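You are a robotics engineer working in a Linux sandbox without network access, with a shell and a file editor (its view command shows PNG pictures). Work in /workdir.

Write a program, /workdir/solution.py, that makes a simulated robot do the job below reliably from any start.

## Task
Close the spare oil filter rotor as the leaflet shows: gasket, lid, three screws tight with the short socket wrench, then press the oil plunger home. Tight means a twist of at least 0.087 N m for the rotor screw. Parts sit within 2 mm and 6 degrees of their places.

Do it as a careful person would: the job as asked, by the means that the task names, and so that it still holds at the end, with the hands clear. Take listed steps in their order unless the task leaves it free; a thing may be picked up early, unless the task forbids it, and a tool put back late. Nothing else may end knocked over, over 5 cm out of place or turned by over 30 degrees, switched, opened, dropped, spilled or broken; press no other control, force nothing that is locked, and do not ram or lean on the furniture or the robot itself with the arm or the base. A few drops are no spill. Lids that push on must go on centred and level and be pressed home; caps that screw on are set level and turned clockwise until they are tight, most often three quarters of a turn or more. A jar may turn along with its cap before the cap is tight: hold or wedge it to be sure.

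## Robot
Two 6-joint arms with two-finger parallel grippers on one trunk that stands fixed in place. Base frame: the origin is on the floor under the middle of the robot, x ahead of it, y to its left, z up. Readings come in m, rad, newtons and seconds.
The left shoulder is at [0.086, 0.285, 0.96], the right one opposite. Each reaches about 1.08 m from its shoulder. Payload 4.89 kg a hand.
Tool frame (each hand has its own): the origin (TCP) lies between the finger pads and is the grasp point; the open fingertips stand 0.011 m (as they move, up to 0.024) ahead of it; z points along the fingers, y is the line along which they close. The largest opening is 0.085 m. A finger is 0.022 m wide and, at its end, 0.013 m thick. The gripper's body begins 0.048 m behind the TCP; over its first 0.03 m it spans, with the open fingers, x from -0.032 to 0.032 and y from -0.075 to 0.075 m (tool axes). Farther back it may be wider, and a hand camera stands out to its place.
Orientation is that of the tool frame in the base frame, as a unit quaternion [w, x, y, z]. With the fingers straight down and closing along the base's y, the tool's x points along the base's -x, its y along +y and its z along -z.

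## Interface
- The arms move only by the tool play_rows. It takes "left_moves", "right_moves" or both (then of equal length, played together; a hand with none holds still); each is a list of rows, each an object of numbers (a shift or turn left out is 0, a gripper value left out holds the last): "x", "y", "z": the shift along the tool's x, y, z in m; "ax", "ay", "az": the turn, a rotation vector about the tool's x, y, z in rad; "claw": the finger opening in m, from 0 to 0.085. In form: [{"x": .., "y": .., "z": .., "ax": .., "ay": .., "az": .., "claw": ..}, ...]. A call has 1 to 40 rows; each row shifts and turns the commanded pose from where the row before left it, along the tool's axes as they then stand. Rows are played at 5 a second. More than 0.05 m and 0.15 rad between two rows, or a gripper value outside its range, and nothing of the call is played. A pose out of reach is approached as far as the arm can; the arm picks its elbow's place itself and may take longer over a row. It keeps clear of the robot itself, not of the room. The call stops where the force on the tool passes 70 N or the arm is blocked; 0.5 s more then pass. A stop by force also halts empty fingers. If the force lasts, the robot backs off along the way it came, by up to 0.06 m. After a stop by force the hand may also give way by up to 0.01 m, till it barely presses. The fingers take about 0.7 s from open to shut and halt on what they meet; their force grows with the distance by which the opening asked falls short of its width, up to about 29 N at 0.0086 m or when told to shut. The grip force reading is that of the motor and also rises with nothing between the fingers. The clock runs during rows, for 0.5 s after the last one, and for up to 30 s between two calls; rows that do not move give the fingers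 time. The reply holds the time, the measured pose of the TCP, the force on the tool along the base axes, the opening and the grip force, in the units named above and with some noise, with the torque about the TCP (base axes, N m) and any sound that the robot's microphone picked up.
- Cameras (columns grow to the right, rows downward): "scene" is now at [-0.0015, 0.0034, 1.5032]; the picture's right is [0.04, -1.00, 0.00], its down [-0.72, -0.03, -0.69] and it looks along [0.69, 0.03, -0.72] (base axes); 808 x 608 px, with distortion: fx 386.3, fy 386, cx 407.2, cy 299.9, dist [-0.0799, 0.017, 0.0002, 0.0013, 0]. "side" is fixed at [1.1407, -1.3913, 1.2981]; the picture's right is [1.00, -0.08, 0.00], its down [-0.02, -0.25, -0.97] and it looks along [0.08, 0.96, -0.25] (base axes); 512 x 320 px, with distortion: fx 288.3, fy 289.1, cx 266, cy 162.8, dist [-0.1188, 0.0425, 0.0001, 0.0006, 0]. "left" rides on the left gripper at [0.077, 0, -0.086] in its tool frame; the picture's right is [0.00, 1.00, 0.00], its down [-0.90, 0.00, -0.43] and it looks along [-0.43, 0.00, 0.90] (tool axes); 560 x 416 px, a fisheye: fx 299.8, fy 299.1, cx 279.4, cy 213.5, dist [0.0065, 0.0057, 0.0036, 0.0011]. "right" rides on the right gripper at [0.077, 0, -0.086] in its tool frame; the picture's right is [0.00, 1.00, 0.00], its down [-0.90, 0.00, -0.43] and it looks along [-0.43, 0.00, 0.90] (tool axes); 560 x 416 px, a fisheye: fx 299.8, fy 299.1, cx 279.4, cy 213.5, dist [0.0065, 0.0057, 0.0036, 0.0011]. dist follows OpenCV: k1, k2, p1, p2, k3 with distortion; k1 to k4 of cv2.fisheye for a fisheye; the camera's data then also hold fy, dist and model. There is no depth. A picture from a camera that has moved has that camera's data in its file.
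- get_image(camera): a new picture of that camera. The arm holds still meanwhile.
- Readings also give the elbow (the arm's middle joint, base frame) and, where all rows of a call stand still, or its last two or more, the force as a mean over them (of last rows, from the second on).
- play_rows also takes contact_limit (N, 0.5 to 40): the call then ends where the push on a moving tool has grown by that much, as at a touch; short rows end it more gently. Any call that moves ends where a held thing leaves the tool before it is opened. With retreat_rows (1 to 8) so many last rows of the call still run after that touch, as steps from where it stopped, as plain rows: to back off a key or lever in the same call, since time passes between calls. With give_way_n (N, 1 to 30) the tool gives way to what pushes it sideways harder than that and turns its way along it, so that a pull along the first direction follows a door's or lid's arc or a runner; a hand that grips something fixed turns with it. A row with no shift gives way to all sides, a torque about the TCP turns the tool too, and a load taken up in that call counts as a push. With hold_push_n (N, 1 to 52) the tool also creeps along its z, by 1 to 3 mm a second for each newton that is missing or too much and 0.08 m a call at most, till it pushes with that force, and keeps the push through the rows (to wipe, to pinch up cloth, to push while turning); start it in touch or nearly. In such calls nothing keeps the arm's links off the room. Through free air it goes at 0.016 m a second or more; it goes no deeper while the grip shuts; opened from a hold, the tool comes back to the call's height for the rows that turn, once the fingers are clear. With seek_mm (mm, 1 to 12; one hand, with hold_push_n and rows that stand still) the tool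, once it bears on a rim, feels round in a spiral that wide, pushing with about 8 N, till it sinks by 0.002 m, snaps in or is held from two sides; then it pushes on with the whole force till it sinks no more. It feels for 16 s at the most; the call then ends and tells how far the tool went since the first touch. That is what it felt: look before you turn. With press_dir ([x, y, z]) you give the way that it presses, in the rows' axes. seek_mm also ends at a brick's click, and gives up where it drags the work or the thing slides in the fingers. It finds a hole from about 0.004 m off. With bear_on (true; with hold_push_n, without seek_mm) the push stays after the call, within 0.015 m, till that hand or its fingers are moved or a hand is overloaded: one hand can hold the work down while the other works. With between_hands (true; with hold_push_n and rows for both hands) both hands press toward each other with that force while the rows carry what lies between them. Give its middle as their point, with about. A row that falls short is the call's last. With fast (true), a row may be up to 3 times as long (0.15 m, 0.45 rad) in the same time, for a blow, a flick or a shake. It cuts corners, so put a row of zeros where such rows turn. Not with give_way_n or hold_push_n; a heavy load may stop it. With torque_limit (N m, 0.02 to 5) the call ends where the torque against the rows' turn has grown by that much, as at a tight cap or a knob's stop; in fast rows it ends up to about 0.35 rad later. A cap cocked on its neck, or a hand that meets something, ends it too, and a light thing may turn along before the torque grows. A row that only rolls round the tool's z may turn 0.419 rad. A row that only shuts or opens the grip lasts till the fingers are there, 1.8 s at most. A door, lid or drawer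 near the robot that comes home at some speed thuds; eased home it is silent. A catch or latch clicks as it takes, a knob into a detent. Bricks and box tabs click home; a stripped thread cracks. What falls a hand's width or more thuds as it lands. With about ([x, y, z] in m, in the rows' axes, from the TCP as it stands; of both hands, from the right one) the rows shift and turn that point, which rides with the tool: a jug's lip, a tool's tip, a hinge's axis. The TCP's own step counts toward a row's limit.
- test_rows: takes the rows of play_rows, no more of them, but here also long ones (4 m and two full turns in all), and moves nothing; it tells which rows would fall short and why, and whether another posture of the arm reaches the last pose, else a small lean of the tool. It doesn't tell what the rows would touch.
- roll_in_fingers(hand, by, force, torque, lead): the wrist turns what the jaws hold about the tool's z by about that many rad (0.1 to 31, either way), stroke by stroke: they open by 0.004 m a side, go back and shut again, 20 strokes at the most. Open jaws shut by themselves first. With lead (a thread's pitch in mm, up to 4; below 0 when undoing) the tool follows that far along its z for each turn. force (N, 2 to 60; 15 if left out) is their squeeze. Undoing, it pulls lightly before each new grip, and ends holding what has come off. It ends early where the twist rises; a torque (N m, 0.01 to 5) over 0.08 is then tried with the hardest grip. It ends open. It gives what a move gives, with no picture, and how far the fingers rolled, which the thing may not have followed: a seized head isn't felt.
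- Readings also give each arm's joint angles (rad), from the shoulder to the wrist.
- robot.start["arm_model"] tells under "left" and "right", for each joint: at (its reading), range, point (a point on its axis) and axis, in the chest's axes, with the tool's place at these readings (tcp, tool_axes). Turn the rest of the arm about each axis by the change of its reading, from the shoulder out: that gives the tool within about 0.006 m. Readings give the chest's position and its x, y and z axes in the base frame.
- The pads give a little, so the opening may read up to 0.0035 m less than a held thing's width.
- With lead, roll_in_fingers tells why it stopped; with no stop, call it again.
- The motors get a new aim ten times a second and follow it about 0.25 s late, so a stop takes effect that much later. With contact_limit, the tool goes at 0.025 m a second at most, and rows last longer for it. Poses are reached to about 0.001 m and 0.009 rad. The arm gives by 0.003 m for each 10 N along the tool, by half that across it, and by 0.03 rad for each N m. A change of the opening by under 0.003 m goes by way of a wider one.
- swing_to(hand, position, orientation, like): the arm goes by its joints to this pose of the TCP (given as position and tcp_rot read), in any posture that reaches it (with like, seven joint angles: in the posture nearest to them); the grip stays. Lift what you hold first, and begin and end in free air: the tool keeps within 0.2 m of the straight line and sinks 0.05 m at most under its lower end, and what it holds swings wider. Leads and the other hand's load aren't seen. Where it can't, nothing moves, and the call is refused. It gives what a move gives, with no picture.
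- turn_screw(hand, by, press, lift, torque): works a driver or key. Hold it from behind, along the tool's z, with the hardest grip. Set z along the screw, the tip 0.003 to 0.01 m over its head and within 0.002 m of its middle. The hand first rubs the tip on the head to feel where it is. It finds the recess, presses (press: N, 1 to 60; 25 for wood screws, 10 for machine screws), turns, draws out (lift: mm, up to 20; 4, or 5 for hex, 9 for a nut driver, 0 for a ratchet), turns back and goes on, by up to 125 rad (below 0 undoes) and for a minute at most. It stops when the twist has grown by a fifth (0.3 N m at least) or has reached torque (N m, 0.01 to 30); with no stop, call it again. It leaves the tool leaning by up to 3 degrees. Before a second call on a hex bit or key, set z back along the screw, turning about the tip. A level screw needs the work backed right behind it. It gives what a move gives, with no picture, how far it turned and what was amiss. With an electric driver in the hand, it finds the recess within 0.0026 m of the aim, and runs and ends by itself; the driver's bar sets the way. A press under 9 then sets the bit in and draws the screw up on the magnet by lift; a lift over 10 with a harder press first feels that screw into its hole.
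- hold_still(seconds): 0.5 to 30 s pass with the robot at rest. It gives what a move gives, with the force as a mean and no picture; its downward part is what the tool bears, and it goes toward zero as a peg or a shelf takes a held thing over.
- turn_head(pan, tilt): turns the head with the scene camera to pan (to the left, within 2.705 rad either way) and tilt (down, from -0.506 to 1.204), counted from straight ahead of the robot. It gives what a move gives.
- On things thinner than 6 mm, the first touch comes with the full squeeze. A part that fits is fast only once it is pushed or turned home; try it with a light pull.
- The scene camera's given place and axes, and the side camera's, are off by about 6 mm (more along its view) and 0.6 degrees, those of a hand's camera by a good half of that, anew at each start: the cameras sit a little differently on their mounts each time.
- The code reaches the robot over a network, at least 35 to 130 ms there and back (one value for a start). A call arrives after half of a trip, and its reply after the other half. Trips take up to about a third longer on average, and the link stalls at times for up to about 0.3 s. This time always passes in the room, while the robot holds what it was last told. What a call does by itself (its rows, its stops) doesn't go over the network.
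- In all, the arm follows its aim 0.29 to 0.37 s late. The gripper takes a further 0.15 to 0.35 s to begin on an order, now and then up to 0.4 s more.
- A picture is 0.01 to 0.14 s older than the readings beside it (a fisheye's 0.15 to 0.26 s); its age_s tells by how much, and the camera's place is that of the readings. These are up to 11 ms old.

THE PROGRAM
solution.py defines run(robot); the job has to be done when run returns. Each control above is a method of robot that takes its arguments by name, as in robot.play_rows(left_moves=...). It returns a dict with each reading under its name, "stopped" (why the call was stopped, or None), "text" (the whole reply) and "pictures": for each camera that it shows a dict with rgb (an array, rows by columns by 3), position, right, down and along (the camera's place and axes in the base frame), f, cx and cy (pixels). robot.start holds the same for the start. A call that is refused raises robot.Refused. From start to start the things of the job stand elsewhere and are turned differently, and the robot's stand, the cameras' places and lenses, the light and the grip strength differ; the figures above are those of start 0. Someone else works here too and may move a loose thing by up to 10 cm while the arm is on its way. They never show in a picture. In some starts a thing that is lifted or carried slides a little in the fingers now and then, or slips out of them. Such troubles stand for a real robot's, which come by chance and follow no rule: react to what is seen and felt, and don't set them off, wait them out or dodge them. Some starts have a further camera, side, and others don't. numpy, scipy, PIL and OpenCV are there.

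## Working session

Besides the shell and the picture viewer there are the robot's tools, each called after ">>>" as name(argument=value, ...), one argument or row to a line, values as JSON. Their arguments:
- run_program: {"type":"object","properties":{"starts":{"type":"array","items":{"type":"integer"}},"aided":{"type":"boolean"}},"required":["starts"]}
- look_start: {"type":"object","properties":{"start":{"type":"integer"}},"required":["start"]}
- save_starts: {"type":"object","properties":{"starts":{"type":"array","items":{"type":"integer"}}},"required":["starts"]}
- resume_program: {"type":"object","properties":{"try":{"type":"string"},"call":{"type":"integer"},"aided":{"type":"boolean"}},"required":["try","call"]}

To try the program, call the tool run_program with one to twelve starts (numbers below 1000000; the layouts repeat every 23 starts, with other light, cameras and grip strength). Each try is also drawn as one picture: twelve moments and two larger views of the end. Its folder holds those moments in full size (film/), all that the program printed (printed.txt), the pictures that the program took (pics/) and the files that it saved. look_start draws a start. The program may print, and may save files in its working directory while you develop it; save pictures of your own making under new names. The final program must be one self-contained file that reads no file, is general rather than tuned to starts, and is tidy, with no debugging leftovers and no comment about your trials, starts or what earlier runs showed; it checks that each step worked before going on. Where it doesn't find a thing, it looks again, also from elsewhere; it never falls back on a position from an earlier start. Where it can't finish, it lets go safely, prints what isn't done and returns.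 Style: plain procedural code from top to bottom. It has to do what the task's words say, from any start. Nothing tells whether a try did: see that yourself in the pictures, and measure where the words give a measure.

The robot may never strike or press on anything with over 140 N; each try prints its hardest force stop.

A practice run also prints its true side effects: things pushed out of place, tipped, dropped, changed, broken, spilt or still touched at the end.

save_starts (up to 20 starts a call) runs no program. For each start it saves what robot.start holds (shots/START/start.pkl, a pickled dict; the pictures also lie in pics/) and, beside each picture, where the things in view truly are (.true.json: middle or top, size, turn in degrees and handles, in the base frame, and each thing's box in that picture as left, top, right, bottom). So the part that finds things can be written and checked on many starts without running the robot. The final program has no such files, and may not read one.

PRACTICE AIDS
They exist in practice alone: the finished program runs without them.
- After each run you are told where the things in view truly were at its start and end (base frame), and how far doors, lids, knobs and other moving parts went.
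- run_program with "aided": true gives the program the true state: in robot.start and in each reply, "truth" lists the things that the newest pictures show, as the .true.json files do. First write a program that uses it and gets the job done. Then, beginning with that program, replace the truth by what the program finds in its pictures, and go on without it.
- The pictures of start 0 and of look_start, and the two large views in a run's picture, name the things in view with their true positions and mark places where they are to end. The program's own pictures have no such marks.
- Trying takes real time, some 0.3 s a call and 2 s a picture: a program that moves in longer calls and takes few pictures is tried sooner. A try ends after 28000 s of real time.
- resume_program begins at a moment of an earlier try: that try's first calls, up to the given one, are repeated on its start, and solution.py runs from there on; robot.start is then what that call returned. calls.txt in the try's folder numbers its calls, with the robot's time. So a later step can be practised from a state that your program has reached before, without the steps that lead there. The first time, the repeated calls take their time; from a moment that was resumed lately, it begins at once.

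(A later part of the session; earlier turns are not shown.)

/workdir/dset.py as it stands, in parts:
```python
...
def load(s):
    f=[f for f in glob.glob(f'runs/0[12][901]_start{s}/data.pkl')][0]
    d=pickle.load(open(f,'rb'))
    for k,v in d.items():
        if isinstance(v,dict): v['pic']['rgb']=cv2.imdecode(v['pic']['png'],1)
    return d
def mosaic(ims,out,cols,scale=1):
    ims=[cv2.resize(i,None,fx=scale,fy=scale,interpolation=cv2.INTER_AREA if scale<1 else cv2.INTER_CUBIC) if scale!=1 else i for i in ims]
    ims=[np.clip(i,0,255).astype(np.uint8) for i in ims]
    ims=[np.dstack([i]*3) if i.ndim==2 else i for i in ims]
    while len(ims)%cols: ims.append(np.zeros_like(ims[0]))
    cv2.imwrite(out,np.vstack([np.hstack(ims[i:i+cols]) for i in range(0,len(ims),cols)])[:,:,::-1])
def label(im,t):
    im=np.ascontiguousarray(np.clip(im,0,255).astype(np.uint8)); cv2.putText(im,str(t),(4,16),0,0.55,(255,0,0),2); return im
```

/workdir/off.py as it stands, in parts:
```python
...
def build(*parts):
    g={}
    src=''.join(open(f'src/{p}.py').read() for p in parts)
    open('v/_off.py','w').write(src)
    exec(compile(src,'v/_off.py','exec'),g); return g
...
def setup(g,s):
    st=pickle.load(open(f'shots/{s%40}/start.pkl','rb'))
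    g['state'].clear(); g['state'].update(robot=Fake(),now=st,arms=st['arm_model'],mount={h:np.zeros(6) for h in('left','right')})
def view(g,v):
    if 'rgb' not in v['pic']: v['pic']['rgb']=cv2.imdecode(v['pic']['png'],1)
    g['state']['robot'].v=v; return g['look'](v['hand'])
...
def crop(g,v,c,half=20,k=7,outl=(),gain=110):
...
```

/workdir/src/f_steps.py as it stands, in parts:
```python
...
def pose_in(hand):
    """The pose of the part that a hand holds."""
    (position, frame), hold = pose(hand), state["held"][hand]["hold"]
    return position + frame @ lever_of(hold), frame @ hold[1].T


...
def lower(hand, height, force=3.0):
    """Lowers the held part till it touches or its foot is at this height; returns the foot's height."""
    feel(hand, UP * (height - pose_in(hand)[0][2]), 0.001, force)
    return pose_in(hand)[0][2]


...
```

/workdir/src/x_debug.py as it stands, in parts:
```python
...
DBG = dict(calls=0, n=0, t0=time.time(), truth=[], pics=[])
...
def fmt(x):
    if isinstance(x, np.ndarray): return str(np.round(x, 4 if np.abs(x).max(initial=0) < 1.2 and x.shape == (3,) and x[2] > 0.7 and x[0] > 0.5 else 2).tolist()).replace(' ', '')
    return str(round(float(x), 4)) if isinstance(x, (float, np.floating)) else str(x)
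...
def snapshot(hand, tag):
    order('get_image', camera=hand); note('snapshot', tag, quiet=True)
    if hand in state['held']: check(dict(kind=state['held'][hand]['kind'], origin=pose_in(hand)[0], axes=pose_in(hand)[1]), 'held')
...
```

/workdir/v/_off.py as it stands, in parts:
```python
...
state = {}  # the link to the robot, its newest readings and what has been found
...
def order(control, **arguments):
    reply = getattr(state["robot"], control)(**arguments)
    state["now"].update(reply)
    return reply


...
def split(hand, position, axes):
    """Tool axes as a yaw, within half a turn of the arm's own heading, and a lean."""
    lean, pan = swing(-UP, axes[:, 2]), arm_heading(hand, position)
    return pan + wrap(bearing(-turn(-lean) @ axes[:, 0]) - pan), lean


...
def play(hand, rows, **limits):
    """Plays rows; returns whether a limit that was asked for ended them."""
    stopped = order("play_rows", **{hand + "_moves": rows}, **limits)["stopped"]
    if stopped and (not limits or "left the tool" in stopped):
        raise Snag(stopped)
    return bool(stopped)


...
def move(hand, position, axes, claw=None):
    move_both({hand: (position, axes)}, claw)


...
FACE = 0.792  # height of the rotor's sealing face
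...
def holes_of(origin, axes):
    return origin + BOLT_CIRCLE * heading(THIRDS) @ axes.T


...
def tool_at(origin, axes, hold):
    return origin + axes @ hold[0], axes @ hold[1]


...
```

```bash
cd /workdir && cat src/g_wrench.py src/h_run.py src/x_debug.py build.sh lg.sh off.py dset.py; ls runs
```

```text
# ---------------------------------------------------------------- the wrench

STROKE = np.radians(300)  # five flats of the screw's head
TIGHT = 0.22  # N m; well above the 0.087 asked for, as the reading is noisy


def spin_of(hand, yaw):
    """The held wrench's upright axes when the tool has this yaw."""
    return turn(UP * (yaw - bearing(-state["held"][hand]["hold"][1][:, 0])))


def measure_wrench_in(hand):
    """The other hand's camera watches the wrench turn and so finds its axis in the fingers."""
    observer, part = OTHER[hand], state["held"][hand]
    spot, frame = np.array([0.7, 0.02 * SIDE[hand], 0.86]), attitude(0.0, 0.0, 0.5 * SIDE[hand])
    post = spot + [0.0, 0.184 * SIDE[observer], 0.154] - frame @ [0.077, 0.0, -0.086], frame
    stations = ((0.01, [rod(0.0068, 0.0, 0.02)]), (0.06, [rod(0.004, 0.035, 0.085)]))
    equations, offsets = [], []
    for yaw in np.array([-3, -1, 1, 3]) * np.pi / 4:
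        axes = spin_of(hand, arm_heading(hand, spot) + yaw)
        move_both({hand: tool_at(spot, axes, part["hold"]), observer: post}, claw=0.0)
        view, (origin, axes) = look(observer), pose_in(hand)
        across = unit(np.cross(UP, origin - camera(view)[0]))
        seen = [match([view], [(None, shape)], [(origin, axes)], 0.01, 0.0003) for _, shape in stations]
        equations.append([*(across @ axes)[:2], 1.0])
        offsets.append([across @ (found - origin) for found, _, _ in seen])
        note("wrench view", np.array(offsets[-1]) * 1e3, np.round([s[2] for s in seen], 2), quiet=True)  #D
    solution = np.linalg.lstsq(np.array(equations), np.array(offsets), rcond=None)[0]
    low, high = (np.r_[shift, height] for shift, (height, _) in zip(solution[:2].T, stations))
    note("wrench", (solution.T * 1e3).round(1), "res", np.abs(np.array(equations) @ solution - offsets).max(0) * 1e3)  #D
    direction = unit(high - low)
    note_pose(hand, origin + axes @ (low - direction * low[2]), axes @ turn(swing(UP, direction)))
    check(dict(kind="wrench", origin=pose_in(hand)[0], axes=pose_in(hand)[1]), "in hand")  #D


def twist(hand):
    """The torque with which the work resists a clockwise turn."""
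    readings = [order("hold_still", seconds=0.5)[hand + "_wrist_torque"] for _ in range(3)]
    return float(np.mean(readings, 0) @ pose_in(hand)[1][:, 2])


def spin(hand, angle, **limits):
    """Turns the held wrench clockwise about its own axis while pressing it on the screw."""
    (origin, axes), hold = pose_in(hand), state["held"][hand]["hold"]
    turns = np.linspace(0.0, -angle, int(abs(angle) / 0.14) + 2)
    rows = rows_through([tool_at(origin, axes @ turn(UP * each), hold) for each in turns])
    return play(hand, rows + [{}], hold_push_n=6, **limits)


def stance(hand, tip):
    """The wrench's axes at the start of a stroke; it leans only if the arm would not reach."""
    inward = unit(at_height(state["arms"][hand]["point"][0] - tip, 0.0))
    for lean in np.arange(0.0, 0.16, 0.008):
        axes = turn(lean * np.cross(UP, inward)) @ spin_of(hand, arm_heading(hand, tip) + STROKE / 2)
        if all(reachable(hand, *tool_at(tip + 0.008 * UP, axes @ turn(-UP * STROKE * share),
                                        state["held"][hand]["hold"])) for share in (0.0, 0.5, 1.0)):
            return axes
    raise Snag("a screw is out of the wrench's reach")


def wind_back(hand, axes):
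    """Lifts the socket off the screw and rolls the wrist back to the start of a stroke."""
    position, frame = pose(hand)
    angle = split(hand, position, axes @ state["held"][hand]["hold"][1])[0] - split(hand, position, frame)[0]
    count = int(abs(angle) / 0.41) + 1
    play(hand, [{"z": -0.0045}] * 2 + [{}] + [{"az": float(-angle / count)}] * count + [{}])


def tighten(hand, screw):
    """Runs one screw down stroke by stroke; returns whether it got tight."""
    tip = screw["origin"] + 0.0157 * UP
    axes = stance(hand, tip)
    travel(hand, *drawn_in(hand, *tool_at(tip + 0.02 * UP, axes, state["held"][hand]["hold"])))
    aim(hand, tip + 0.008 * UP, axes)
    height = lower(hand, tip[2] - 0.01)
    for stroke in range(12):
        play(hand, [{}] * 4, hold_push_n=6)
        z0, idle = pose_in(hand)[0][2], twist(hand) if stroke == 0 else idle
        stopped = spin(hand, STROKE, torque_limit=0.15)
        note("stroke", stroke, (pose_in(hand)[0] - tip) * 1e3, round((z0 - tip[2]) * 1e3, 1), np.array(state["now"][hand + "_wrist_torque"]), stopped, quiet=True)  #D
        tight = False
        if stopped:
            for _ in range(8):
                torque = twist(hand) - idle
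                note("torque", round(torque, 3), round(idle, 3), state["now"][hand + "_joint angles"][6], quiet=True)  #D
                tight = torque > TIGHT
                if tight or wrist_turn(hand, *pose(hand)) > 2.75 and SIDE[hand] * state["now"][hand + "_joint angles"][6] < 0:
                    break
                spin(hand, 0.14)
            for _ in range(12):
                if twist(hand) - idle < 0.05:
                    break
                spin(hand, -0.07)
        height = pose_in(hand)[0][2]
        if tight:
            note("tight", stroke, round(torque, 2), round((height - tip[2]) * 1e3, 1))  #D
            back_off(hand, 0.02)
            return True
        wind_back(hand, axes)
        aim(hand, at_height(tip, height + 0.008), axes)
    back_off(hand, 0.02)
    return False


def put_wrench_back(hand):
    part = state["held"][hand]
    origin, axes = part["taken from"]
    travel(hand, *tool_at(origin + 0.065 * UP, axes, part["hold"]))
    for radius, angle in [(0.0, 0.0)] + [(0.0012 * ring, k * np.pi / 3 / ring) for ring in (1, 2) for k in range(6 * ring)]:
        aim(hand, origin + radius * heading(np.array(angle)) + 0.055 * UP, axes)
        feel(hand, -0.063 * UP, 0.002, 5.0)
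        note("wrench back", radius, (pose_in(hand)[0] - origin) * 1e3)  #D
        if pose_in(hand)[0][2] < origin[2] + 0.01:
            let_go(hand)
            withdraw(hand)
            snapshot(hand, "wrench back"); check(part, "back")  #D
            return
    raise Snag("the wrench did not go back into its block")


def tighten_screws():
    hand = pick_up("wrench", [])
    measure_wrench_in(hand)
    for screw in state["parts"]:
        if screw["kind"] == "screw" and screw.get("fitted") and not screw.get("tight"):
            screw["tight"] = tighten(hand, screw)
    put_wrench_back(hand)


# ---------------------------------------------------------------- the job

def recover():
    """Leaves both hands empty and high after a step has gone wrong."""
    for hand, part in list(state["held"].items()):
        order("hold_still", seconds=0.5)
        if opening(hand) > grip_of(dict(part, axes=part["taken from"][1]))[1] - 0.004:
            origin, axes = part["taken from"]
            travel(hand, *tool_at(origin + 0.02 * UP, axes, part["hold"]))
            lower(hand, origin[2] - 0.002)
        let_go(hand)
        forget(part)
    for hand in HANDS:
        withdraw(hand)


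def run(robot):
    state.update(robot=robot, now=dict(robot.start), arms=robot.start["arm_model"], held={},
                 mount={hand: np.zeros(6) for hand in HANDS})
    state["last seen"] = {}
    steps = [study_bench, fit_gasket, fit_lid, fit_screw, fit_screw, fit_screw, tighten_screws, fit_plunger]
    for step in steps:
        for attempt in range(3):
            try:
                step()
                note("done", step.__name__, quiet=True)  #D
                break
            except (Snag, robot.Refused) as snag:
                note("SNAG", step.__name__, str(snag))  #D
                recover()
        else:
            print("not done:", step.__name__)
            break
    move_both({hand: parked(hand) for hand in HANDS})


# ---------------------------------------------------------------- development aids
import pickle, time, traceback
np.set_printoptions(precision=4, suppress=True, linewidth=250)
DBG = dict(calls=0, n=0, t0=time.time(), truth=[], pics=[])
NAMES = {'gasket': 'rotor gasket', 'lid': 'rotor lid', 'screw': 'rotor screw', 'plunger': 'oil plunger', 'wrench': 'short socket wrench'}
def fmt(x):
    if isinstance(x, np.ndarray): return str(np.round(x, 4 if np.abs(x).max(initial=0) < 1.2 and x.shape == (3,) and x[2] > 0.7 and x[0] > 0.5 else 2).tolist()).replace(' ', '')
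    return str(round(float(x), 4)) if isinstance(x, (float, np.floating)) else str(x)
def note(*a, quiet=False):
    line = f"[c{DBG['calls']} p{DBG['n']}] " + ' '.join(map(fmt, a))
    open('log.txt', 'a').write(f"{state['now'].get('clock', 0):.0f}s/{time.time() - DBG['t0']:.0f} " + line + '\n')
    if not quiet and VERBOSE: print(line)
VERBOSE = False
_order = order
def order(control, **arguments):
    DBG['calls'] += 1
    reply = _order(control, **arguments)
    if reply.get('stopped'): note('stopped', reply['stopped'][:110], quiet=True)
    if 'sound' in reply['text'] or 'heard' in reply['text']: note('sound', [l for l in reply['text'].split('\n') if 'sound' in l or 'heard' in l], quiet=True)
    if control == 'get_image':
        h = arguments['camera']; pic = dict(reply['pictures'][h]); pic['png'] = cv2.imencode('.png', pic.pop('rgb'))[1]
        DBG['truth'] = reply.get('truth') or []; DBG['n'] += 1
        held = {k: dict(kind=v['kind'], hold=v['hold']) for k, v in state['held'].items()}
        with open('pics.pkl', 'ab') as f:
            pickle.dump(dict(pic=pic, hand=h, pose=pose(h), opening=opening(h), truth=DBG['truth'], poses={k: pose(k) for k in HANDS}, held=held, call=DBG['calls']), f)
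    return reply
def snapshot(hand, tag):
    order('get_image', camera=hand); note('snapshot', tag, quiet=True)
    if hand in state['held']: check(dict(kind=state['held'][hand]['kind'], origin=pose_in(hand)[0], axes=pose_in(hand)[1]), 'held')
def check(part, tag):
    T = [t for t in DBG['truth'] if t['name'] == NAMES[part['kind']]]
    if not T: return note('check', part['kind'], tag, 'no truth', quiet=True)
    c = middle(part); t = min(T, key=lambda t: np.linalg.norm(c - t['centre']))
    note('check', part['kind'], tag, 'truth-est', (t['centre'] - c) * 1e3, 'tilt', t['tilt'], 'yaw', t['yaw'], round(np.degrees(bearing(part['axes'][:, 0])), 1), np.array(t['centre']), quiet=True)
def dump(tag):
    keep = {k: v for k, v in state.items() if k not in ('robot', 'now')}
    keep = pickle.loads(pickle.dumps(keep))
    for p in keep.get('parts', []) + list(keep['held'].values()):
        p['views'] = [{k: (v.astype(np.float16) if k == 'colour' else v) for k, v in w.items() if k != 'rgb'} for w in p.get('views', [])[:2]] if not p.get('fitted') and tag == 'study_bench' else []
    pickle.dump(keep, open(f'state_{tag}.pkl', 'wb'))
_study = study_bench
def study_bench():
    _study(); dump('study_bench')
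    note('rotor', state['rotor'][0], np.degrees(bearing(state['rotor'][1][:, 0])), [(p['kind'][0], round(p['fit'], 2)) for p in state['parts']])
_run = run
def run(robot):
    try: _run(robot)
    except Exception: note('CRASH', traceback.format_exc()); print(traceback.format_exc()[-400:])
    note('end'); print(sum('SNAG' in l for l in open('log.txt')), 'snags')
#!/bin/bash
# build.sh dev|final [extra files]
cd /workdir; F="src/a_core.py src/b_cam.py src/c_match.py src/d_find.py src/e_plan.py src/f_steps.py src/g_wrench.py src/h_run.py"
if [ "$1" = final ]; then cat $F | grep -v '#D$' > solution.py; else shift; cat $F src/x_debug.py "$@" > solution.py; fi
python3 -m py_compile solution.py && wc -l solution.py
#!/bin/bash
# lg.sh dir [grep-v pattern]
grep -v "candidate\| settle \|snapshot\|force on the tool changed" runs/$1/log.txt | grep -v "${2:-XXXX}" | sed 's/truth-est/d/; s/stopped stopped in/stop/; s/; the commanded.*//; s/^\([0-9]*\)s\/[0-9]* \[\(c[0-9]*\) \(p[0-9]*\)\]/\1 \2\3/' | cut -c1-130
import sys,pickle,time,warnings,numpy as np,cv2,glob
import dset
from dset import mosaic,label
from scipy.spatial.transform import Rotation
def build(*parts):
    g={}
    src=''.join(open(f'src/{p}.py').read() for p in parts)
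    open('v/_off.py','w').write(src)
    exec(compile(src,'v/_off.py','exec'),g); return g
class Fake:
    def get_image(self,camera):
        v=self.v; p,R=v['pose']; q=Rotation.from_matrix(R).as_quat(); h=v['hand']
        return {'pictures':{h:v['pic']},h+'_position':p,h+'_tcp_rot':[q[3],*q[:3]],h+'_gripper_width':v['opening']}
def setup(g,s):
    st=pickle.load(open(f'shots/{s%40}/start.pkl','rb'))
    g['state'].clear(); g['state'].update(robot=Fake(),now=st,arms=st['arm_model'],mount={h:np.zeros(6) for h in('left','right')})
def view(g,v):
    if 'rgb' not in v['pic']: v['pic']['rgb']=cv2.imdecode(v['pic']['png'],1)
    g['state']['robot'].v=v; return g['look'](v['hand'])
def truth(d,name,keys=None):
    out=[]
    for k,v in d.items():
        if isinstance(v,dict) and (keys is None or k.startswith(keys)):
            for t in v['truth']:
                if t['name']==name and not any(np.linalg.norm(np.array(t['centre'])-u['centre'])<0.003 for u in out): out.append(t)
    return out
def crop(g,v,c,half=20,k=7,outl=(),gain=110):
    uv=g['project'](v,np.array(c)); M=np.array([[-k,0,k*(half+uv[0])],[0,-k,k*(half+uv[1])]])
    im=cv2.warpAffine(np.nan_to_num(v['colour']),M,(2*half*k,2*half*k),flags=cv2.INTER_CUBIC)
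    im=np.clip(np.clip(im,0,9)**0.8*gain*1.3,0,255).astype(np.uint8)
    for layers,o,A,col in outl:
        for _,shape in layers:
            for pts,ink in shape:
                q=g['project'](v,o+pts@A.T)@M[:,:2].T+M[:,2]
                cv2.polylines(im,[cv2.convexHull(np.rint(q*16).astype(np.int32))],True,col,1,cv2.LINE_AA,4)
    return im
import pickle,glob,cv2,numpy as np
def load(s):
    f=[f for f in glob.glob(f'runs/0[12][901]_start{s}/data.pkl')][0]
    d=pickle.load(open(f,'rb'))
    for k,v in d.items():
        if isinstance(v,dict): v['pic']['rgb']=cv2.imdecode(v['pic']['png'],1)
    return d
def mosaic(ims,out,cols,scale=1):
    ims=[cv2.resize(i,None,fx=scale,fy=scale,interpolation=cv2.INTER_AREA if scale<1 else cv2.INTER_CUBIC) if scale!=1 else i for i in ims]
    ims=[np.clip(i,0,255).astype(np.uint8) for i in ims]
    ims=[np.dstack([i]*3) if i.ndim==2 else i for i in ims]
    while len(ims)%cols: ims.append(np.zeros_like(ims[0]))
    cv2.imwrite(out,np.vstack([np.hstack(ims[i:i+cols]) for i in range(0,len(ims),cols)])[:,:,::-1])
def label(im,t):
    im=np.ascontiguousarray(np.clip(im,0,255).astype(np.uint8)); cv2.putText(im,str(t),(4,16),0,0.55,(255,0,0),2); return im
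003_start0
004_start0
005_start0
006_start0
007_start0
008_start0
009_start0
010_start0
011_start0
012_start0
013_start0
014_start0
015_start0
016_start0
017_start0
018_start0
019_start1
019_start3
019_start6
019_start7
020_start0
020_start10
020_start11
020_start12
020_start13
020_start14
020_start15
020_start2
020_start4
020_start5
020_start8
020_start9
021_start16
021_start17
021_start18
021_start19
021_start20
021_start21
021_start22
022_start8
023_start0
023_start1
023_start2
023_start3
024_start0
```

```bash
cd /workdir && ./lg.sh 023_start2 "stroke\|torque" | head -120; ls runs/023_start2 runs/023_start2/film | head -40
```

```text
55 c39p18 calibrate 41 0.2179
78 c49p21 rotor [0.7347,0.0691,0.792] -0.026 [('g', 0.38), ('l', 0.65), ('w', 0.3), ('p', 0.65), ('s', 0.64), ('s', 0.59), ('s', 0
78 c49p21 done study_bench
78 c49p21 plan gasket left room 10.9 tool [0.07,1.0,0.0] [0.0,0.0,-1.0]
97 c52p22 still_there gasket [-0.09,0.48] 0.54
97 c52p22 check gasket before d [0.42,0.81,0.25] tilt 0 yaw -65.0 25.4 [0.675,0.23,0.753]
120 c68p23 in hand gasket level [-1.19,-0.96,0.0] [0.0,-0.0,-0.74] 0.51
120 c68p23 in hand gasket free [-1.17,-0.98,0.0] [-0.0,-0.0,-0.46] 0.479
120 c68p23 check gasket in hand d [-0.02,0.78,0.55] tilt 0 yaw 30.0 119.5 [0.733,0.07,0.821]
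138 c85p24 laid gasket [0.5,0.18] 0.57 0.59 0.7
138 c85p24 check gasket laid d [-0.19,0.69,0.25] tilt 0 yaw 30.0 120.5 [0.735,0.07,0.793]
138 c85p24 done fit_gasket
138 c85p24 plan lid left room 74.6 tool [-1.0,0.04,0.0] [0.0,0.0,-1.0]
144 c89p25 still_there lid [0.22,-0.15] 0.61
144 c89p25 check lid before d [0.67,1.06,0.25] tilt 0 yaw -92.0 -2.1 [0.804,0.284,0.752]
163 c103p26 in hand lid level [-0.04,-0.96,0.0] [0.0,0.0,2.23] 0.449
163 c103p26 in hand lid free [0.56,-1.03,-1.0] [0.0,0.0,2.52] 0.411
163 c103p26 check lid in hand d [0.27,1.36,-0.83] tilt 0 yaw -88.0 2.3 [0.736,0.069,0.824]
172 c110p26 lid down [0.36,-0.81,1.4]
175 c113p27 laid lid [1.2,-0.91] 0.11 0.53 1.6
175 c113p27 check lid laid d [-0.89,0.79,0.25] tilt 0 yaw -90.0 0.1 [0.735,0.069,0.8]
175 c113p27 done fit_lid
175 c113p27 plan screw left room 18.7 tool [-0.97,0.26,0.0] [0.0,0.0,-1.0]
175 c113p27 plan screw right room 4.8 tool [-0.97,0.0,-0.25] [0.25,0.0,-0.97]
175 c113p27 plan screw left room 14.3 tool [-0.26,0.97,0.0] [0.0,0.0,-1.0]
186 c117p28 still_there screw [0.0,0.16] 0.59
186 c117p28 check screw before d [0.24,1.14,0.15] tilt 0 yaw -121.0 0.0 [0.672,0.149,0.748]
202 c128p29 check screw held d [-0.75,0.36,-0.85] tilt 0 yaw -75.0 60.1 [0.763,0.068,0.819]
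210 c135p29 insert 0 0 [-0.5,0.4,6.0]
215 c139p29 insert 1 0 [-1.0,0.0,5.9]
224 c147p29 insert -1 0 [1.08,0.86,1.2]
230 c152p29 insert 0 1 [-0.25,-1.15,6.3]
234 c155p29 insert 0 -1 [1.02,0.84,1.4]
248 c166p29 insert 2 0 [-0.13,0.79,1.4]
259 c176p29 insert -2 0 [2.55,-0.15,6.7]
268 c184p29 insert 3 0 [-2.08,0.64,5.1]
275 c190p29 insert -3 0 [2.65,-0.65,6.6]
276 c191p29 SNAG fit_screw the hole was not found
291 c199p29 plan screw left room 18.7 tool [-0.97,0.26,0.0] [0.0,0.0,-1.0]
291 c199p29 plan screw right room 4.8 tool [-0.97,0.0,-0.25] [0.25,0.0,-0.97]
299 c202p30 still_there screw [0.51,0.17] 0.63
299 c202p30 check screw before d [0.01,0.68,0.15] tilt 0 yaw 112.0 0.0 [0.84,0.02,0.748]
315 c214p31 check screw held d [-0.42,0.21,0.05] tilt 0 yaw 105.0 0.2 [0.765,0.068,0.819]
326 c223p31 insert 0 0 [-0.17,-0.5,5.0]
331 c227p31 insert 1 0 [-0.66,1.08,0.0]
334 c230p32 check screw set d [0.31,0.89,0.15] tilt 0 yaw 105.0 -0.0 [0.763,0.07,0.8]
334 c230p32 done fit_screw
334 c230p32 plan screw right room 4.8 tool [-0.97,0.0,-0.25] [0.25,0.0,-0.97]
342 c234p33 still_there screw [0.34,0.0] 0.41
342 c234p33 check screw before d [0.58,1.1,0.15] tilt 0 yaw -147.0 0.0 [0.764,-0.13,0.748]
355 c242p34 check screw held d [1.01,-0.58,0.21] tilt 5 yaw 153.0 -60.1 [0.722,0.093,0.82]
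367 c252p34 insert 0 0 [0.46,-0.27,4.51]
374 c258p34 insert 1 0 [-0.09,1.09,-0.1]
377 c261p35 check screw set d [0.3,0.62,0.15] tilt 0 yaw 145.0 -60.0 [0.721,0.094,0.8]
377 c261p35 done fit_screw
391 c271p38 search screw [0.6726,0.147,0.74] [0.0,0.0,1.0] 0.5433
391 c271p38 plan screw left room 11.9 tool [-0.5,0.87,0.0] [0.0,0.0,-1.0]
398 c274p39 still_there screw [-0.7,0.13] 0.61
398 c274p39 check screw before d [-0.2,0.92,0.15] tilt 0 yaw -135.0 0.0 [0.672,0.148,0.748]
417 c287p40 check screw held d [-0.89,-0.57,0.25] tilt 0 yaw -27.0 90.3 [0.72,0.043,0.819]
424 c293p40 insert 0 0 [0.65,0.84,0.2]
427 c296p41 check screw set d [0.32,1.12,0.15] tilt 0 yaw -29.0 90.0 [0.721,0.046,0.8]
427 c296p41 done fit_screw
427 c296p41 plan wrench right room 36.0 tool [-0.04,-1.0,0.0] [0.0,0.0,-1.0]
433 c300p42 still_there wrench [0.17,-0.3] 0.46
433 c300p42 check wrench before d [0.42,1.24,0.0] tilt 0 yaw 0.0 87.7 [0.8,-0.13,0.807]
451 c310p43 wrench view [-0.35,-0.27] [0.5,0.68]
454 c312p44 wrench view [0.97,1.34] [0.51,0.63]
457 c314p45 wrench view [0.49,0.6] [0.52,0.64]
461 c316p46 wrench view [-0.74,-0.75] [0.49,0.69]
461 c316p46 wrench [[1.0,-0.1,0.1],[1.1,-0.0,0.2]] res [0.03,0.07]
461 c316p46 check wrench in hand d [0.3,-0.02,-0.1] tilt 0 yaw 69.0 156.8 [0.699,-0.018,0.923]
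629 c403p46 tight 6 0.24 3.0
811 c501p46 tight 6 0.24 -2.0
1013 c608p46 tight 7 0.23 2.8
1022 c614p46 wrench back 0.0 [0.51,0.29,48.6]
1027 c618p46 wrench back 0.0012 [1.83,0.72,48.51]
1032 c622p46 wrench back 0.0012 [0.84,1.31,48.31]
1038 c626p46 wrench back 0.0012 [-0.64,0.87,48.5]
1044 c631p46 wrench back 0.0012 [-1.22,-0.15,48.61]
1055 c640p46 wrench back 0.0012 [-0.0,-0.86,48.5]
1068 c651p46 wrench back 0.0012 [0.74,-0.99,48.41]
1078 c659p46 wrench back 0.0024 [1.71,-0.01,48.4]
1083 c663p46 wrench back 0.0024 [1.81,1.19,48.4]
1092 c667p46 wrench back 0.0024 [0.92,2.29,12.5]
1100 c673p46 wrench back 0.0024 [-0.46,2.83,40.4]
1105 c677p46 wrench back 0.0024 [-1.44,2.46,48.51]
1110 c681p46 wrench back 0.0024 [-2.26,0.5,48.5]
1118 c687p46 wrench back 0.0024 [-2.53,-0.12,48.51]
1128 c696p46 wrench back 0.0024 [-2.6,-0.94,48.5]
1134 c700p46 wrench back 0.0024 [-0.65,-1.55,48.4]
1140 c705p46 wrench back 0.0024 [0.63,-3.77,48.61]
1146 c710p46 wrench back 0.0024 [1.01,-2.43,48.41]
1157 c719p46 wrench back 0.0024 [1.52,-0.69,48.3]
1157 c719p46 SNAG tighten_screws the wrench did not go back into its block
1298 c818p83 SNAG tighten_screws no wrench was found
1434 c911p120 SNAG tighten_screws no wrench was found
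1441 c914p120 end
runs/023_start2:
calls.txt
film
film.png
log.txt
pics
pics.pkl
printed.txt
solution.py
state_study_bench.pkl

runs/023_start2/film:
00_0s.png
01_39s.png
02_107s.png
03_151s.png
04_238s.png
05_331s.png
06_508s.png
07_709s.png
08_877s.png
09_1034s.png
10_1279s.png
11_1441s.png
```

View /workdir/start0/pics/000_scene.png

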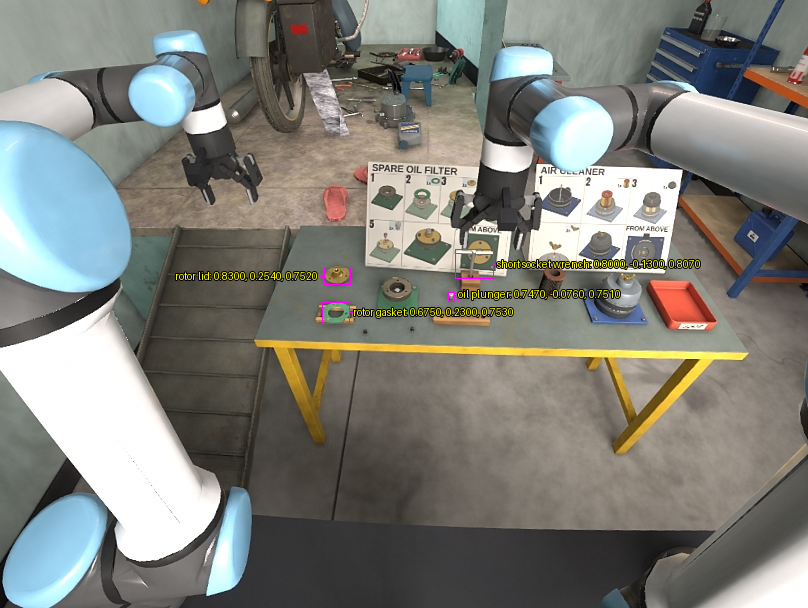

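```bash
cd /workdir && ./lg.sh 023_start2 | grep "stroke\|torque\|tight" | cut -c1-110 | head -90; for d in runs/020_* runs/021_* runs/023_*; do echo -n "$(basename $d) $(stat -c %y $d/calls.txt | cut -c12-19); "; done; echo; for s in 0 1 2 3; do tail -1 runs/023_start$s/log.txt; done
```

```text
482 c325p46 stroke 0 [0.47,0.84,-1.3] -0.6 [0.04,-0.06,0.05] False
501 c332p46 stroke 1 [0.03,0.71,-1.79] -0.6 [0.04,0.08,0.0] False
520 c340p46 stroke 2 [-0.09,0.44,-2.29] -1.5 [-0.08,0.1,-0.01] False
540 c348p46 stroke 3 [0.47,0.47,-0.0] 0.8 [0.24,0.08,0.03] False
560 c356p46 stroke 4 [-0.36,0.12,-1.09] 5.0 [0.06,0.2,-0.02] False
576 c361p46 stroke 5 [-0.05,0.65,3.2] 4.2 [0.09,0.08,0.02] False
587 c365p46 stop row 17 (right hand): the torque grew by the amount asked
587 c365p46 stroke 6 [0.68,0.72,3.52] 8.8 [0.01,-0.02,0.03] True
590 c368p46 torque -0.01 0.003 -0.368
595 c372p46 torque 0.076 0.003 -0.227
599 c376p46 torque 0.063 0.003 -0.087
604 c380p46 torque 0.134 0.003 0.052
608 c384p46 torque 0.17 0.003 0.192
612 c388p46 torque 0.173 0.003 0.332
617 c392p46 torque 0.193 0.003 0.471
622 c396p46 torque 0.24 0.003 0.611
629 c403p46 tight 6 0.24 3.0
665 c424p46 stroke 0 [-1.83,-0.57,2.9] 3.6 [0.2,0.0,0.02] False
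685 c433p46 stroke 1 [0.24,0.48,2.3] 2.7 [0.03,0.15,0.0] False
703 c439p46 stroke 2 [0.19,0.47,5.7] 6.4 [0.06,0.01,0.01] False
721 c446p46 stroke 3 [-0.14,0.74,5.2] 5.8 [0.1,0.01,-0.01] False
739 c452p46 stroke 4 [0.52,0.63,4.7] 5.1 [0.04,0.14,0.01] False
760 c461p46 stroke 5 [0.26,0.4,3.89] 4.7 [0.04,0.1,0.03] False
774 c467p46 stop row 22 (right hand): the torque grew by the amount asked
774 c467p46 stroke 6 [0.52,0.62,0.02] 3.9 [-0.05,-0.01,0.02] True
777 c470p46 torque 0.033 -0.023 0.302
782 c474p46 torque 0.09 -0.023 0.44
786 c478p46 torque 0.11 -0.023 0.581
790 c482p46 torque 0.153 -0.023 0.717
795 c486p46 torque 0.2 -0.023 0.859
799 c490p46 torque 0.201 -0.023 1.002
804 c494p46 torque 0.244 -0.023 1.14
811 c501p46 tight 6 0.24 -2.0
840 c515p46 stroke 0 [0.14,-0.26,6.42] 7.5 [0.06,0.19,0.02] False
857 c521p46 stroke 1 [-0.13,0.71,11.19] 12.0 [-0.01,0.08,-0.03] False
877 c529p46 stroke 2 [-0.14,-0.12,5.2] 11.3 [0.22,0.13,0.0] False
895 c535p46 stroke 3 [0.29,0.47,10.3] 11.0 [0.02,0.05,0.0] False
913 c542p46 stroke 4 [0.16,0.78,9.7] 10.4 [0.0,0.05,0.02] False
932 c549p46 stroke 5 [0.36,0.67,8.9] 9.7 [-0.02,0.05,0.06] False
954 c559p46 stroke 6 [-0.37,-0.21,5.3] 8.9 [0.08,0.01,0.0] False
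971 c570p46 stop row 12 (right hand): the torque grew by the amount asked
971 c570p46 stroke 7 [0.25,1.12,4.51] 8.4 [0.02,-0.06,-0.01] True
975 c573p46 torque 0.01 -0.01 -1.065
979 c577p46 torque 0.103 -0.01 -0.923
984 c581p46 torque 0.107 -0.01 -0.784
988 c585p46 torque 0.13 -0.01 -0.646
992 c589p46 torque 0.167 -0.01 -0.506
997 c593p46 torque 0.2 -0.01 -0.365
1002 c597p46 torque 0.211 -0.01 -0.227
1006 c601p46 torque 0.227 -0.01 -0.087
1013 c608p46 tight 7 0.23 2.8
1157 c719p46 SNAG tighten_screws the wrench did not go back into its block
1298 c818p83 SNAG tighten_screws no wrench was found
1434 c911p120 SNAG tighten_screws no wrench was found
020_start0 00:00:00; 020_start10 00:00:00; 020_start11 00:00:00; 020_start12 00:00:00; 020_start13 00:00:00; 020_start14 00:00:00; 020_start15 00:00:00; 020_start2 00:00:00; 020_start4 00:00:00; 020_start5 00:00:00; 020_start8 00:00:00; 020_start9 00:00:00; 021_start16 00:00:00; 021_start17 00:00:00; 021_start18 00:00:00; 021_start19 00:00:00; 021_start20 00:00:00; 021_start21 00:00:00; 021_start22 00:00:00; 023_start0 00:00:00; 023_start1 00:00:00; 023_start2 00:00:00; 023_start3 00:00:00; 
550s/890 [c361 p49] end
458s/749 [c324 p47] end
1441s/2398 [c914 p120] end
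1598s/2745 [c1021 p124] end
```

```bash
cd /workdir && ./lg.sh 023_start3 | grep "stroke\|tight\|wrench" | cut -c1-110 | head -60; sed -n '316,345p' runs/023_start2/calls.txt | cut -c1-150
```

```text
528 c361p45 plan wrench right room 42.0 tool [-0.01,-1.0,0.0] [0.0,0.0,-1.0]
533 c365p46 still_there wrench [-0.39,-0.75] 0.35
533 c365p46 check wrench before d [0.7,-0.32,0.0] tilt 0 yaw 0.0 89.4 [0.8,-0.23,0.807]
558 c381p47 wrench view [-0.25,0.14] [0.46,0.53]
562 c383p48 wrench view [-0.29,-0.17] [0.37,0.57]
565 c385p49 wrench view [0.13,-0.22] [0.36,0.53]
568 c387p50 wrench view [0.51,0.41] [0.35,0.59]
568 c387p50 wrench [[-0.3,-0.3,0.0],[-0.3,0.1,0.0]] res [0.09,0.08]
568 c387p50 check wrench in hand d [0.85,0.35,0.61] tilt 0 yaw 71.0 157.2 [0.7,-0.021,0.923]
597 c402p50 stroke 0 [-0.19,-1.24,-1.09] -0.5 [-0.06,0.06,-0.01] False
615 c409p50 stroke 1 [0.01,-0.47,-1.69] -0.7 [-0.15,0.01,0.02] False
638 c419p50 stroke 2 [0.36,-1.13,3.5] 3.9 [-0.11,0.04,0.0] False
662 c431p50 stroke 3 [0.01,-0.83,2.7] 3.3 [0.0,0.03,0.05] False
679 c436p50 stroke 4 [0.5,-0.85,2.1] 2.8 [-0.12,0.08,-0.01] False
704 c448p50 stroke 5 [-0.5,-0.41,1.4] 2.2 [0.02,0.0,0.02] False
720 c458p50 stroke 6 [0.37,-1.29,-3.2] 1.4 [-0.03,-0.02,-0.02] True
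762 c496p50 tight 6 0.28 -4.3
792 c512p50 stroke 0 [0.2,-0.51,-0.79] 5.2 [-0.27,0.01,0.03] False
813 c521p50 stroke 1 [-0.4,-1.06,4.5] 5.0 [-0.14,0.05,0.04] False
836 c531p50 stroke 2 [-0.52,-1.18,3.7] 4.3 [0.0,0.02,0.03] False
854 c538p50 stroke 3 [0.11,-0.4,8.6] 9.7 [-0.27,0.02,-0.02] False
873 c545p50 stroke 4 [-0.21,-0.57,8.1] 8.5 [-0.03,0.07,0.0] False
895 c555p50 stroke 5 [0.07,-0.48,7.4] 8.6 [-0.16,0.03,-0.01] False
916 c568p50 stroke 6 [0.53,-1.06,2.5] 7.5 [-0.02,-0.01,0.04] True
945 c594p50 tight 6 0.31 2.0
980 c615p50 stroke 0 [-2.12,0.47,5.8] 6.4 [-0.03,-0.16,-0.01] False
998 c622p50 stroke 1 [0.92,-0.52,8.6] 9.2 [0.0,-0.17,-0.01] False
1015 c627p50 stroke 2 [-0.01,-0.61,9.4] 10.0 [-0.03,0.05,-0.01] False
1036 c636p50 stroke 3 [0.43,-0.43,8.6] 9.7 [0.02,-0.08,0.02] False
1054 c642p50 stroke 4 [0.2,-0.41,8.1] 8.6 [-0.08,0.12,0.02] False
1076 c652p50 stroke 5 [0.07,-0.74,8.0] 8.4 [-0.13,0.1,0.0] False
1095 c660p50 stroke 6 [-0.54,-0.27,2.7] 7.8 [0.03,0.02,-0.01] True
1137 c698p50 tight 6 0.57 2.0
1155 c708p50 wrench back 0.0 [-0.31,-0.22,47.8]
1160 c712p50 wrench back 0.0012 [0.75,0.51,47.7]
1172 c722p50 wrench back 0.0012 [0.85,0.51,47.7]
1179 c727p50 wrench back 0.0012 [0.42,1.62,47.8]
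1188 c734p50 wrench back 0.0012 [-1.61,-0.05,47.8]
1200 c744p50 wrench back 0.0012 [-0.51,-1.05,47.9]
1212 c754p50 wrench back 0.0012 [1.65,-1.49,47.8]
1219 c759p50 wrench back 0.0024 [2.82,0.05,48.0]
1229 c767p50 wrench back 0.0024 [1.62,0.79,47.8]
1240 c776p50 wrench back 0.0024 [-0.18,2.98,47.9]
1252 c786p50 wrench back 0.0024 [-1.18,1.88,47.7]
1256 c788p50 wrench back 0.0024 [-1.24,2.15,47.8]
1267 c797p50 wrench back 0.0024 [-1.48,1.18,47.8]
1275 c804p50 wrench back 0.0024 [-3.18,0.24,47.9]
1280 c807p50 wrench back 0.0024 [-1.98,-0.96,47.7]
1287 c813p50 wrench back 0.0024 [-1.21,-2.38,47.9]
1291 c816p50 wrench back 0.0024 [-0.31,-3.22,47.9]
1297 c820p50 wrench back 0.0024 [0.79,-3.52,47.8]
1308 c826p50 wrench back 0.0024 [1.15,-1.42,11.8]
1308 c826p50 SNAG tighten_screws the wrench did not go back into its block
1451 c925p87 SNAG tighten_screws no wrench was found
1591 c1018p124 SNAG tighten_screws no wrench was found
316 460.9 s get_image
317 463.5 s play_rows
318 464.6 s play_rows
319 465.7 s play_rows
320 468.6 s play_rows
321 470.1 s play_rows
322 471.2 s hold_still
323 472.2 s hold_still
324 473.3 s hold_still
325 482.0 s play_rows
326 486.1 s play_rows
327 487.2 s play_rows
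328 488.3 s play_rows
329 489.4 s play_rows
330 490.6 s play_rows
331 492.1 s play_rows
332 500.6 s play_rows
333 504.7 s play_rows
334 505.8 s play_rows
335 506.9 s play_rows
336 508.0 s play_rows
337 509.1 s play_rows
338 510.2 s play_rows
339 511.7 s play_rows
340 520.2 s play_rows
341 524.3 s play_rows
342 525.4 s play_rows
343 526.5 s play_rows
344 527.6 s play_rows
345 528.7 s play_rows
```

```bash
cd /workdir && cat > src/x_res.py <<'EOF'


def entries(path):
    out = []
    with open(path, 'rb') as f:
        while True:
            try: out.append(pickle.load(f))
            except EOFError: return out
def restore(robot, blob):
    import base64, zlib
    state.update(pickle.loads(zlib.decompress(base64.b85decode(blob))))
    state.update(robot=robot, now=dict(robot.start))
EOF
cat > mkres.py <<'EOF'
import sys,pickle,base64,zlib,numpy as np
run,call=sys.argv[1],int(sys.argv[2])
st=pickle.load(open(f'runs/{run}/state_study_bench.pkl','rb'))
E=[]
with open(f'runs/{run}/pics.pkl','rb') as f:
    while True:
        try: E.append(pickle.load(f))
        except EOFError: break
e=[x for x in E if x['call']<=call][-1]
for p in st['parts']: p['views']=[]
st['held']={h:dict(v) for h,v in e['held'].items()}
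s0=pickle.load(open(f'shots/{int(run.split("start")[1])%40}/start.pkl','rb'))
st['chest']=s0['chest position']
open('src/x_state.py','w').write('\nBLOB = %r\n'%base64.b85encode(zlib.compress(pickle.dumps(st))).decode())
print(e['call'],st['held'].keys(),st.keys())
EOF
python3 mkres.py 023_start2 128; wc -c src/x_state.py
cat > src/x_e1.py <<'EOF'
def run(robot):
    restore(robot, BLOB); state['now'].setdefault('chest position', state['chest'])
    try: print('read ok', len(open('/workdir/build.sh').read()))
    except Exception as e: print('no read', e)
    hand = 'left'; hole = holes_of(*state['rotor'])[0]; axes = pose_in(hand)[1]
    print({k: v for k, v in state['now'].items() if 'joint' in k})
    def tr():
        snapshot(hand, 'x')
        return [(t['name'][6:], np.round(np.array(t['centre']) * 1e3).tolist(), t['yaw'], t['tilt']) for t in DBG['truth'] if t['name'] in ('rotor lid',) or t['name'] == 'rotor screw' and t['centre'][2] > 0.78]
    for k, (off, push, mm) in enumerate([((0, 1.5), 3, 3), ((2, 0), 3, 3), ((-1.5, -2), 5, 4), ((0, 0), 3, 2), ((-2.5, 0), 8, 4)]):
        move(hand, *tool_at(hole + np.array([*off, 8.0]) * 1e-3, axes, state['held'][hand]['hold']))
        t = state['now']['clock']; h = lower(hand, FACE - 0.002, 2.0)
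        print(k, 'touch', fmt((pose_in(hand)[0] - hole) * 1e3), round(state['now']['clock'] - t, 1)); t = state['now']['clock']
        r = order('play_rows', left_moves=[{}] * 5, hold_push_n=push, seek_mm=mm)
        print('  seek', fmt((pose_in(hand)[0] - hole) * 1e3), round(state['now']['clock'] - t, 1), fmt(np.array(r['left_wrist_force'])), r['stopped'], '|', r['text'][:330].split('clock')[0] if k < 3 else '')
        print('  ', tr())
        play(hand, [{'z': -0.003}] * 3 + [{}])
    print(r['text'][:1500])
EOF
./build.sh dev src/x_res.py src/x_state.py src/x_e1.py
```

```text
128 dict_keys(['left']) dict_keys(['arms', 'held', 'mount', 'last seen', 'heights', 'rotor', 'parts', 'chest'])
11398 src/x_state.py
1418 solution.py
```

>>> resume_program(
  try="023_start2",
  call=128,
  aided=true,
)

```text
start 2: the program ran to its end; ended at 273 s after 25 calls; force stops 0; side effects: of screw1 is still touched; picture: runs/025_start2/film.png
truly, at the start (base frame, m): rotor gasket middle [0.675, 0.23, 0.753], turned -65.0 degrees; rotor lid middle [0.804, 0.284, 0.752], turned -92.0 degrees; rotor screw middle [0.672, 0.149, 0.748], turned -121.0 degrees; oil plunger middle [0.717, -0.072, 0.751], turned 164.0 degrees; short socket wrench middle [0.8, -0.13, 0.807], turned 0.0 degrees; clogged air filter middle [0.79, -0.355, 0.775], turned -90.0 degrees
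truly, at the end (base frame, m): rotor gasket middle [0.735, 0.07, 0.793], turned 31.0 degrees; rotor lid middle [0.735, 0.071, 0.8], turned -91.0 degrees; rotor screw middle [0.763, 0.069, 0.809], turned -75.0 degrees; rotor screw middle [0.84, 0.02, 0.748], turned 112.0 degrees; rotor screw middle [0.764, -0.13, 0.748], turned -147.0 degrees; oil plunger middle [0.717, -0.072, 0.751], turned 164.0 degrees; short socket wrench middle [0.8, -0.13, 0.807], turned 0.0 degrees; wing nut middle [0.735, -0.52, 0.851], turned -90.0 degrees; oil filter leaflet middle [0.973, -0.012, 0.873], turned -89.0 degrees; air cleaner cover middle [0.735, -0.52, 0.814], turned -90.0 degrees; clogged air filter middle [0.79, -0.355, 0.775], turned -90.0 degrees; red scrap tray middle [0.735, -0.705, 0.756], turned -90.0 degrees; air cleaner leaflet middle [0.976, -0.52, 0.873], turned -90.0 degrees
.836, 0.0, 1.143, 1.979, 1.574, 0.03], 'right_joint angles': [-0.241, 0.175, 0.0, 1.749, 1.93, 1.569, -0.243]}
0 touch [-0.11,2.33,5.0] 1.9
  seek [-2.49,2.17,4.9] 17.3 [0.0,-0.9,1.5] None | 
   [('lid', [735.0, 69.0, 800.0], -96.0, 0), ('screw', [759.0, 72.0, 805.0], -76.0, 1)]
1 touch [1.5,0.2,5.1] 1.6
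  seek [1.6,0.6,-0.0] 9.3 [1.2,0.5,0.8] stopped in row 5 (left hand): it sank and bears again, or is held from two sides; the commanded pose is now the measured one | 
   [('lid', [735.0, 70.0, 800.0], -91.0, 0), ('screw', [763.0, 70.0, 800.0], -75.0, 0)]
2 touch [-1.94,-2.08,5.3] 1.4
  seek [0.88,0.76,0.4] 10.3 [-0.8,0.7,0.1] stopped in row 5 (left hand): it sank and bears again, or is held from two sides; the commanded pose is now the measured one | 
   [('lid', [735.0, 71.0, 800.0], -91.0, 0), ('screw', [763.0, 70.0, 800.0], -76.0, 0)]
3 touch [0.49,0.83,0.6] 2.5
  seek [0.61,0.67,0.5] 3.5 [0.9,-0.1,0.7] stopped in row 5 (left hand): it sank and bears again, or is held from two sides; the commanded pose is now the measured one | 
   [('lid', [735.0, 71.0, 800.0], -92.0, 0), ('screw', [763.0, 70.0, 800.0], -76.0, 0)]
4 touch [-2.66,0.58,5.5] 1.5
  seek [0.22,1.11,0.4] 8.8 [1.1,-0.4,0.2] stopped in row 5 (left hand): it sank and bears again, or is held from two sides; the commanded pose is now the measured one | 
   [('lid', [735.0, 71.0, 800.0], -91.0, 0), ('screw', [763.0, 70.0, 800.0], -75.0, 0)]
clock: 271.2
left_position: [0.7626, 0.0697, 0.8273]
left_tcp_rot: [0.003, 0.132, 0.991, 0.008]
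left_wrist_force: [1.1, -0.4, 0.2]
left_mean force: [0.09, 0.23, 7.49]
left_wrist_torque: [-0.05, -0.05, -0.03]
left_gripper_width: 0.008
left_grasp_force: 45.4
left_joint angles: [0.297, 0.855, 0.0, 1.164, 2.021, 1.588, 0.031]
left_elbow: [0.3639, 0.3191, 1.239]
right_position: [0.6195, -0.4188, 1.0016]
right_tcp_rot: [0.003, -0.001, 1.0, 0.0]
right_wrist_force: [-0.9, -0.2, -0.2]
right_mean force: [0.04, 0.02, -0.03]
right_wrist_torque: [0.0, 0.01, -0.01]
right_gripper_width: 0.0201
right_grasp_force: 0.1
right_joint angles: [-0.241, 0.175, 0.0, 1.749, 1.93, 1.569, -0.243]
right_elbow: [0.1361, -0.432, 1.3779]
left joints allow a turn about the tool's z of: [2.967, -2.967]
the left tool went since the first touch: [0.0026, 0.0005, -0.0051]
chest position: [0.0003, -0.0, 0.9601]
chest axes: [[1.0, 0.0, 0.0], [0.0, 1.0, 0.0], [0.0, 0.0, 1.0]]
stopped in row 5 (left hand): it sank and bears again, or is held from two sides; the commanded pose is now the measured one
```

```bash
cd /workdir && cat runs/025_start2/printed.txt | head -3 | cut -c1-200; cat >> off.py <<'EOF'
def entries(run):
    out=[]
    with open(f'runs/{run}/pics.pkl','rb') as f:
        while True:
            try: out.append(pickle.load(f))
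            except EOFError: return out
def load_state(g,run,name='state_study_bench.pkl'):
    setup(g,int(run.split('start')[1])); g['state'].update(pickle.load(open(f'runs/{run}/{name}','rb'))); g['note']=lambda *a,**k:None
ALL=('a_core','b_cam','c_match','d_find','e_plan','f_steps','g_wrench')
EOF
cat > t21.py <<'EOF'
from off import *
g=build(*ALL); ims=[]
for s in range(4):
    run=f'023_start{s}'; load_state(g,run)
    for e in entries(run):
        h=e['hand']
        if h in e['held'] and e['held'][h]['kind']=='screw':
            v=view(g,e); g['state']['held']={h:dict(e['held'][h])}
            o,A=g['pose_in'](h); T=[t for t in e['truth'] if t['name']=='rotor screw']
            t=min(T,key=lambda t:np.linalg.norm(o-t['centre'])) if T else None
            d=(t['centre']-(o+A[:,2]*0.00785))@e['pose'][1]*1e3 if t else None
            print(s,e['call'],h,round(e['opening'],4),np.round(d,1) if t else None,t and t['tilt'], np.round(np.degrees(np.arccos(-e['pose'][1][2,2]))))
            v['colour']=(v['rgb'].astype(np.float32)+4)/110
            ims.append(label(crop(g,v,o+A[:,2]*0.008,half=30,k=5,outl=[(g['LOOKS']['screw outline'][:1],o,A,(0,255,0))]),f"{s} c{e['call']} t{t and t['tilt']}"))
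mosaic(ims,'v/inhand.png',4)
EOF
python3 t21.py
```

```text
read ok 354
{'left_joint angles': [0.293, 0.836, 0.0, 1.143, 1.979, 1.574, 0.03], 'right_joint angles': [-0.241, 0.175, 0.0, 1.749, 1.93, 1.569, -0.243]}
0 touch [-0.11,2.33,5.0] 1.9
0 124 left 0.0082 [-1.3  0.5  2.3] 16 0.0
0 212 left 0.0092 [-0.8  0.5 -0.4] 0 0.0
0 236 right 0.0089 [ 0.2  0.2 -0.4] 1 14.0
0 308 right 0.0084 [-0.5 -0.7  0.6] 5 0.0
0 344 left 0.008 [ 0.2 -0.1  0.3] 1 0.0
1 118 left 0.0079 [0.7 0.3 0.8] 0 0.0
1 211 right 0.0093 [ 0.5 -0.1 -0.2] 1 0.0
1 237 left 0.0092 [ 0.3 -0.4  0.5] 1 1.0
2 128 left 0.008 [0.8 0.1 0.9] 0 0.0
2 214 left 0.0078 [ 0.5  0.1 -0.1] 0 0.0
2 242 right 0.0092 [-1.   0.6  0. ] 5 15.0
2 287 left 0.0082 [ 1.1 -0.  -0.3] 0 0.0
3 147 right 0.0079 [-1.5 -0.3  1.5] 1 0.0
3 239 right 0.0082 [ 0.9 -0.6 -0.2] 0 0.0
3 277 right 0.0091 [-1.1 -0.5 -1.1] 1 29.0
3 347 right 0.0086 [ 0.3 -0.2  0.5] 1 0.0
```

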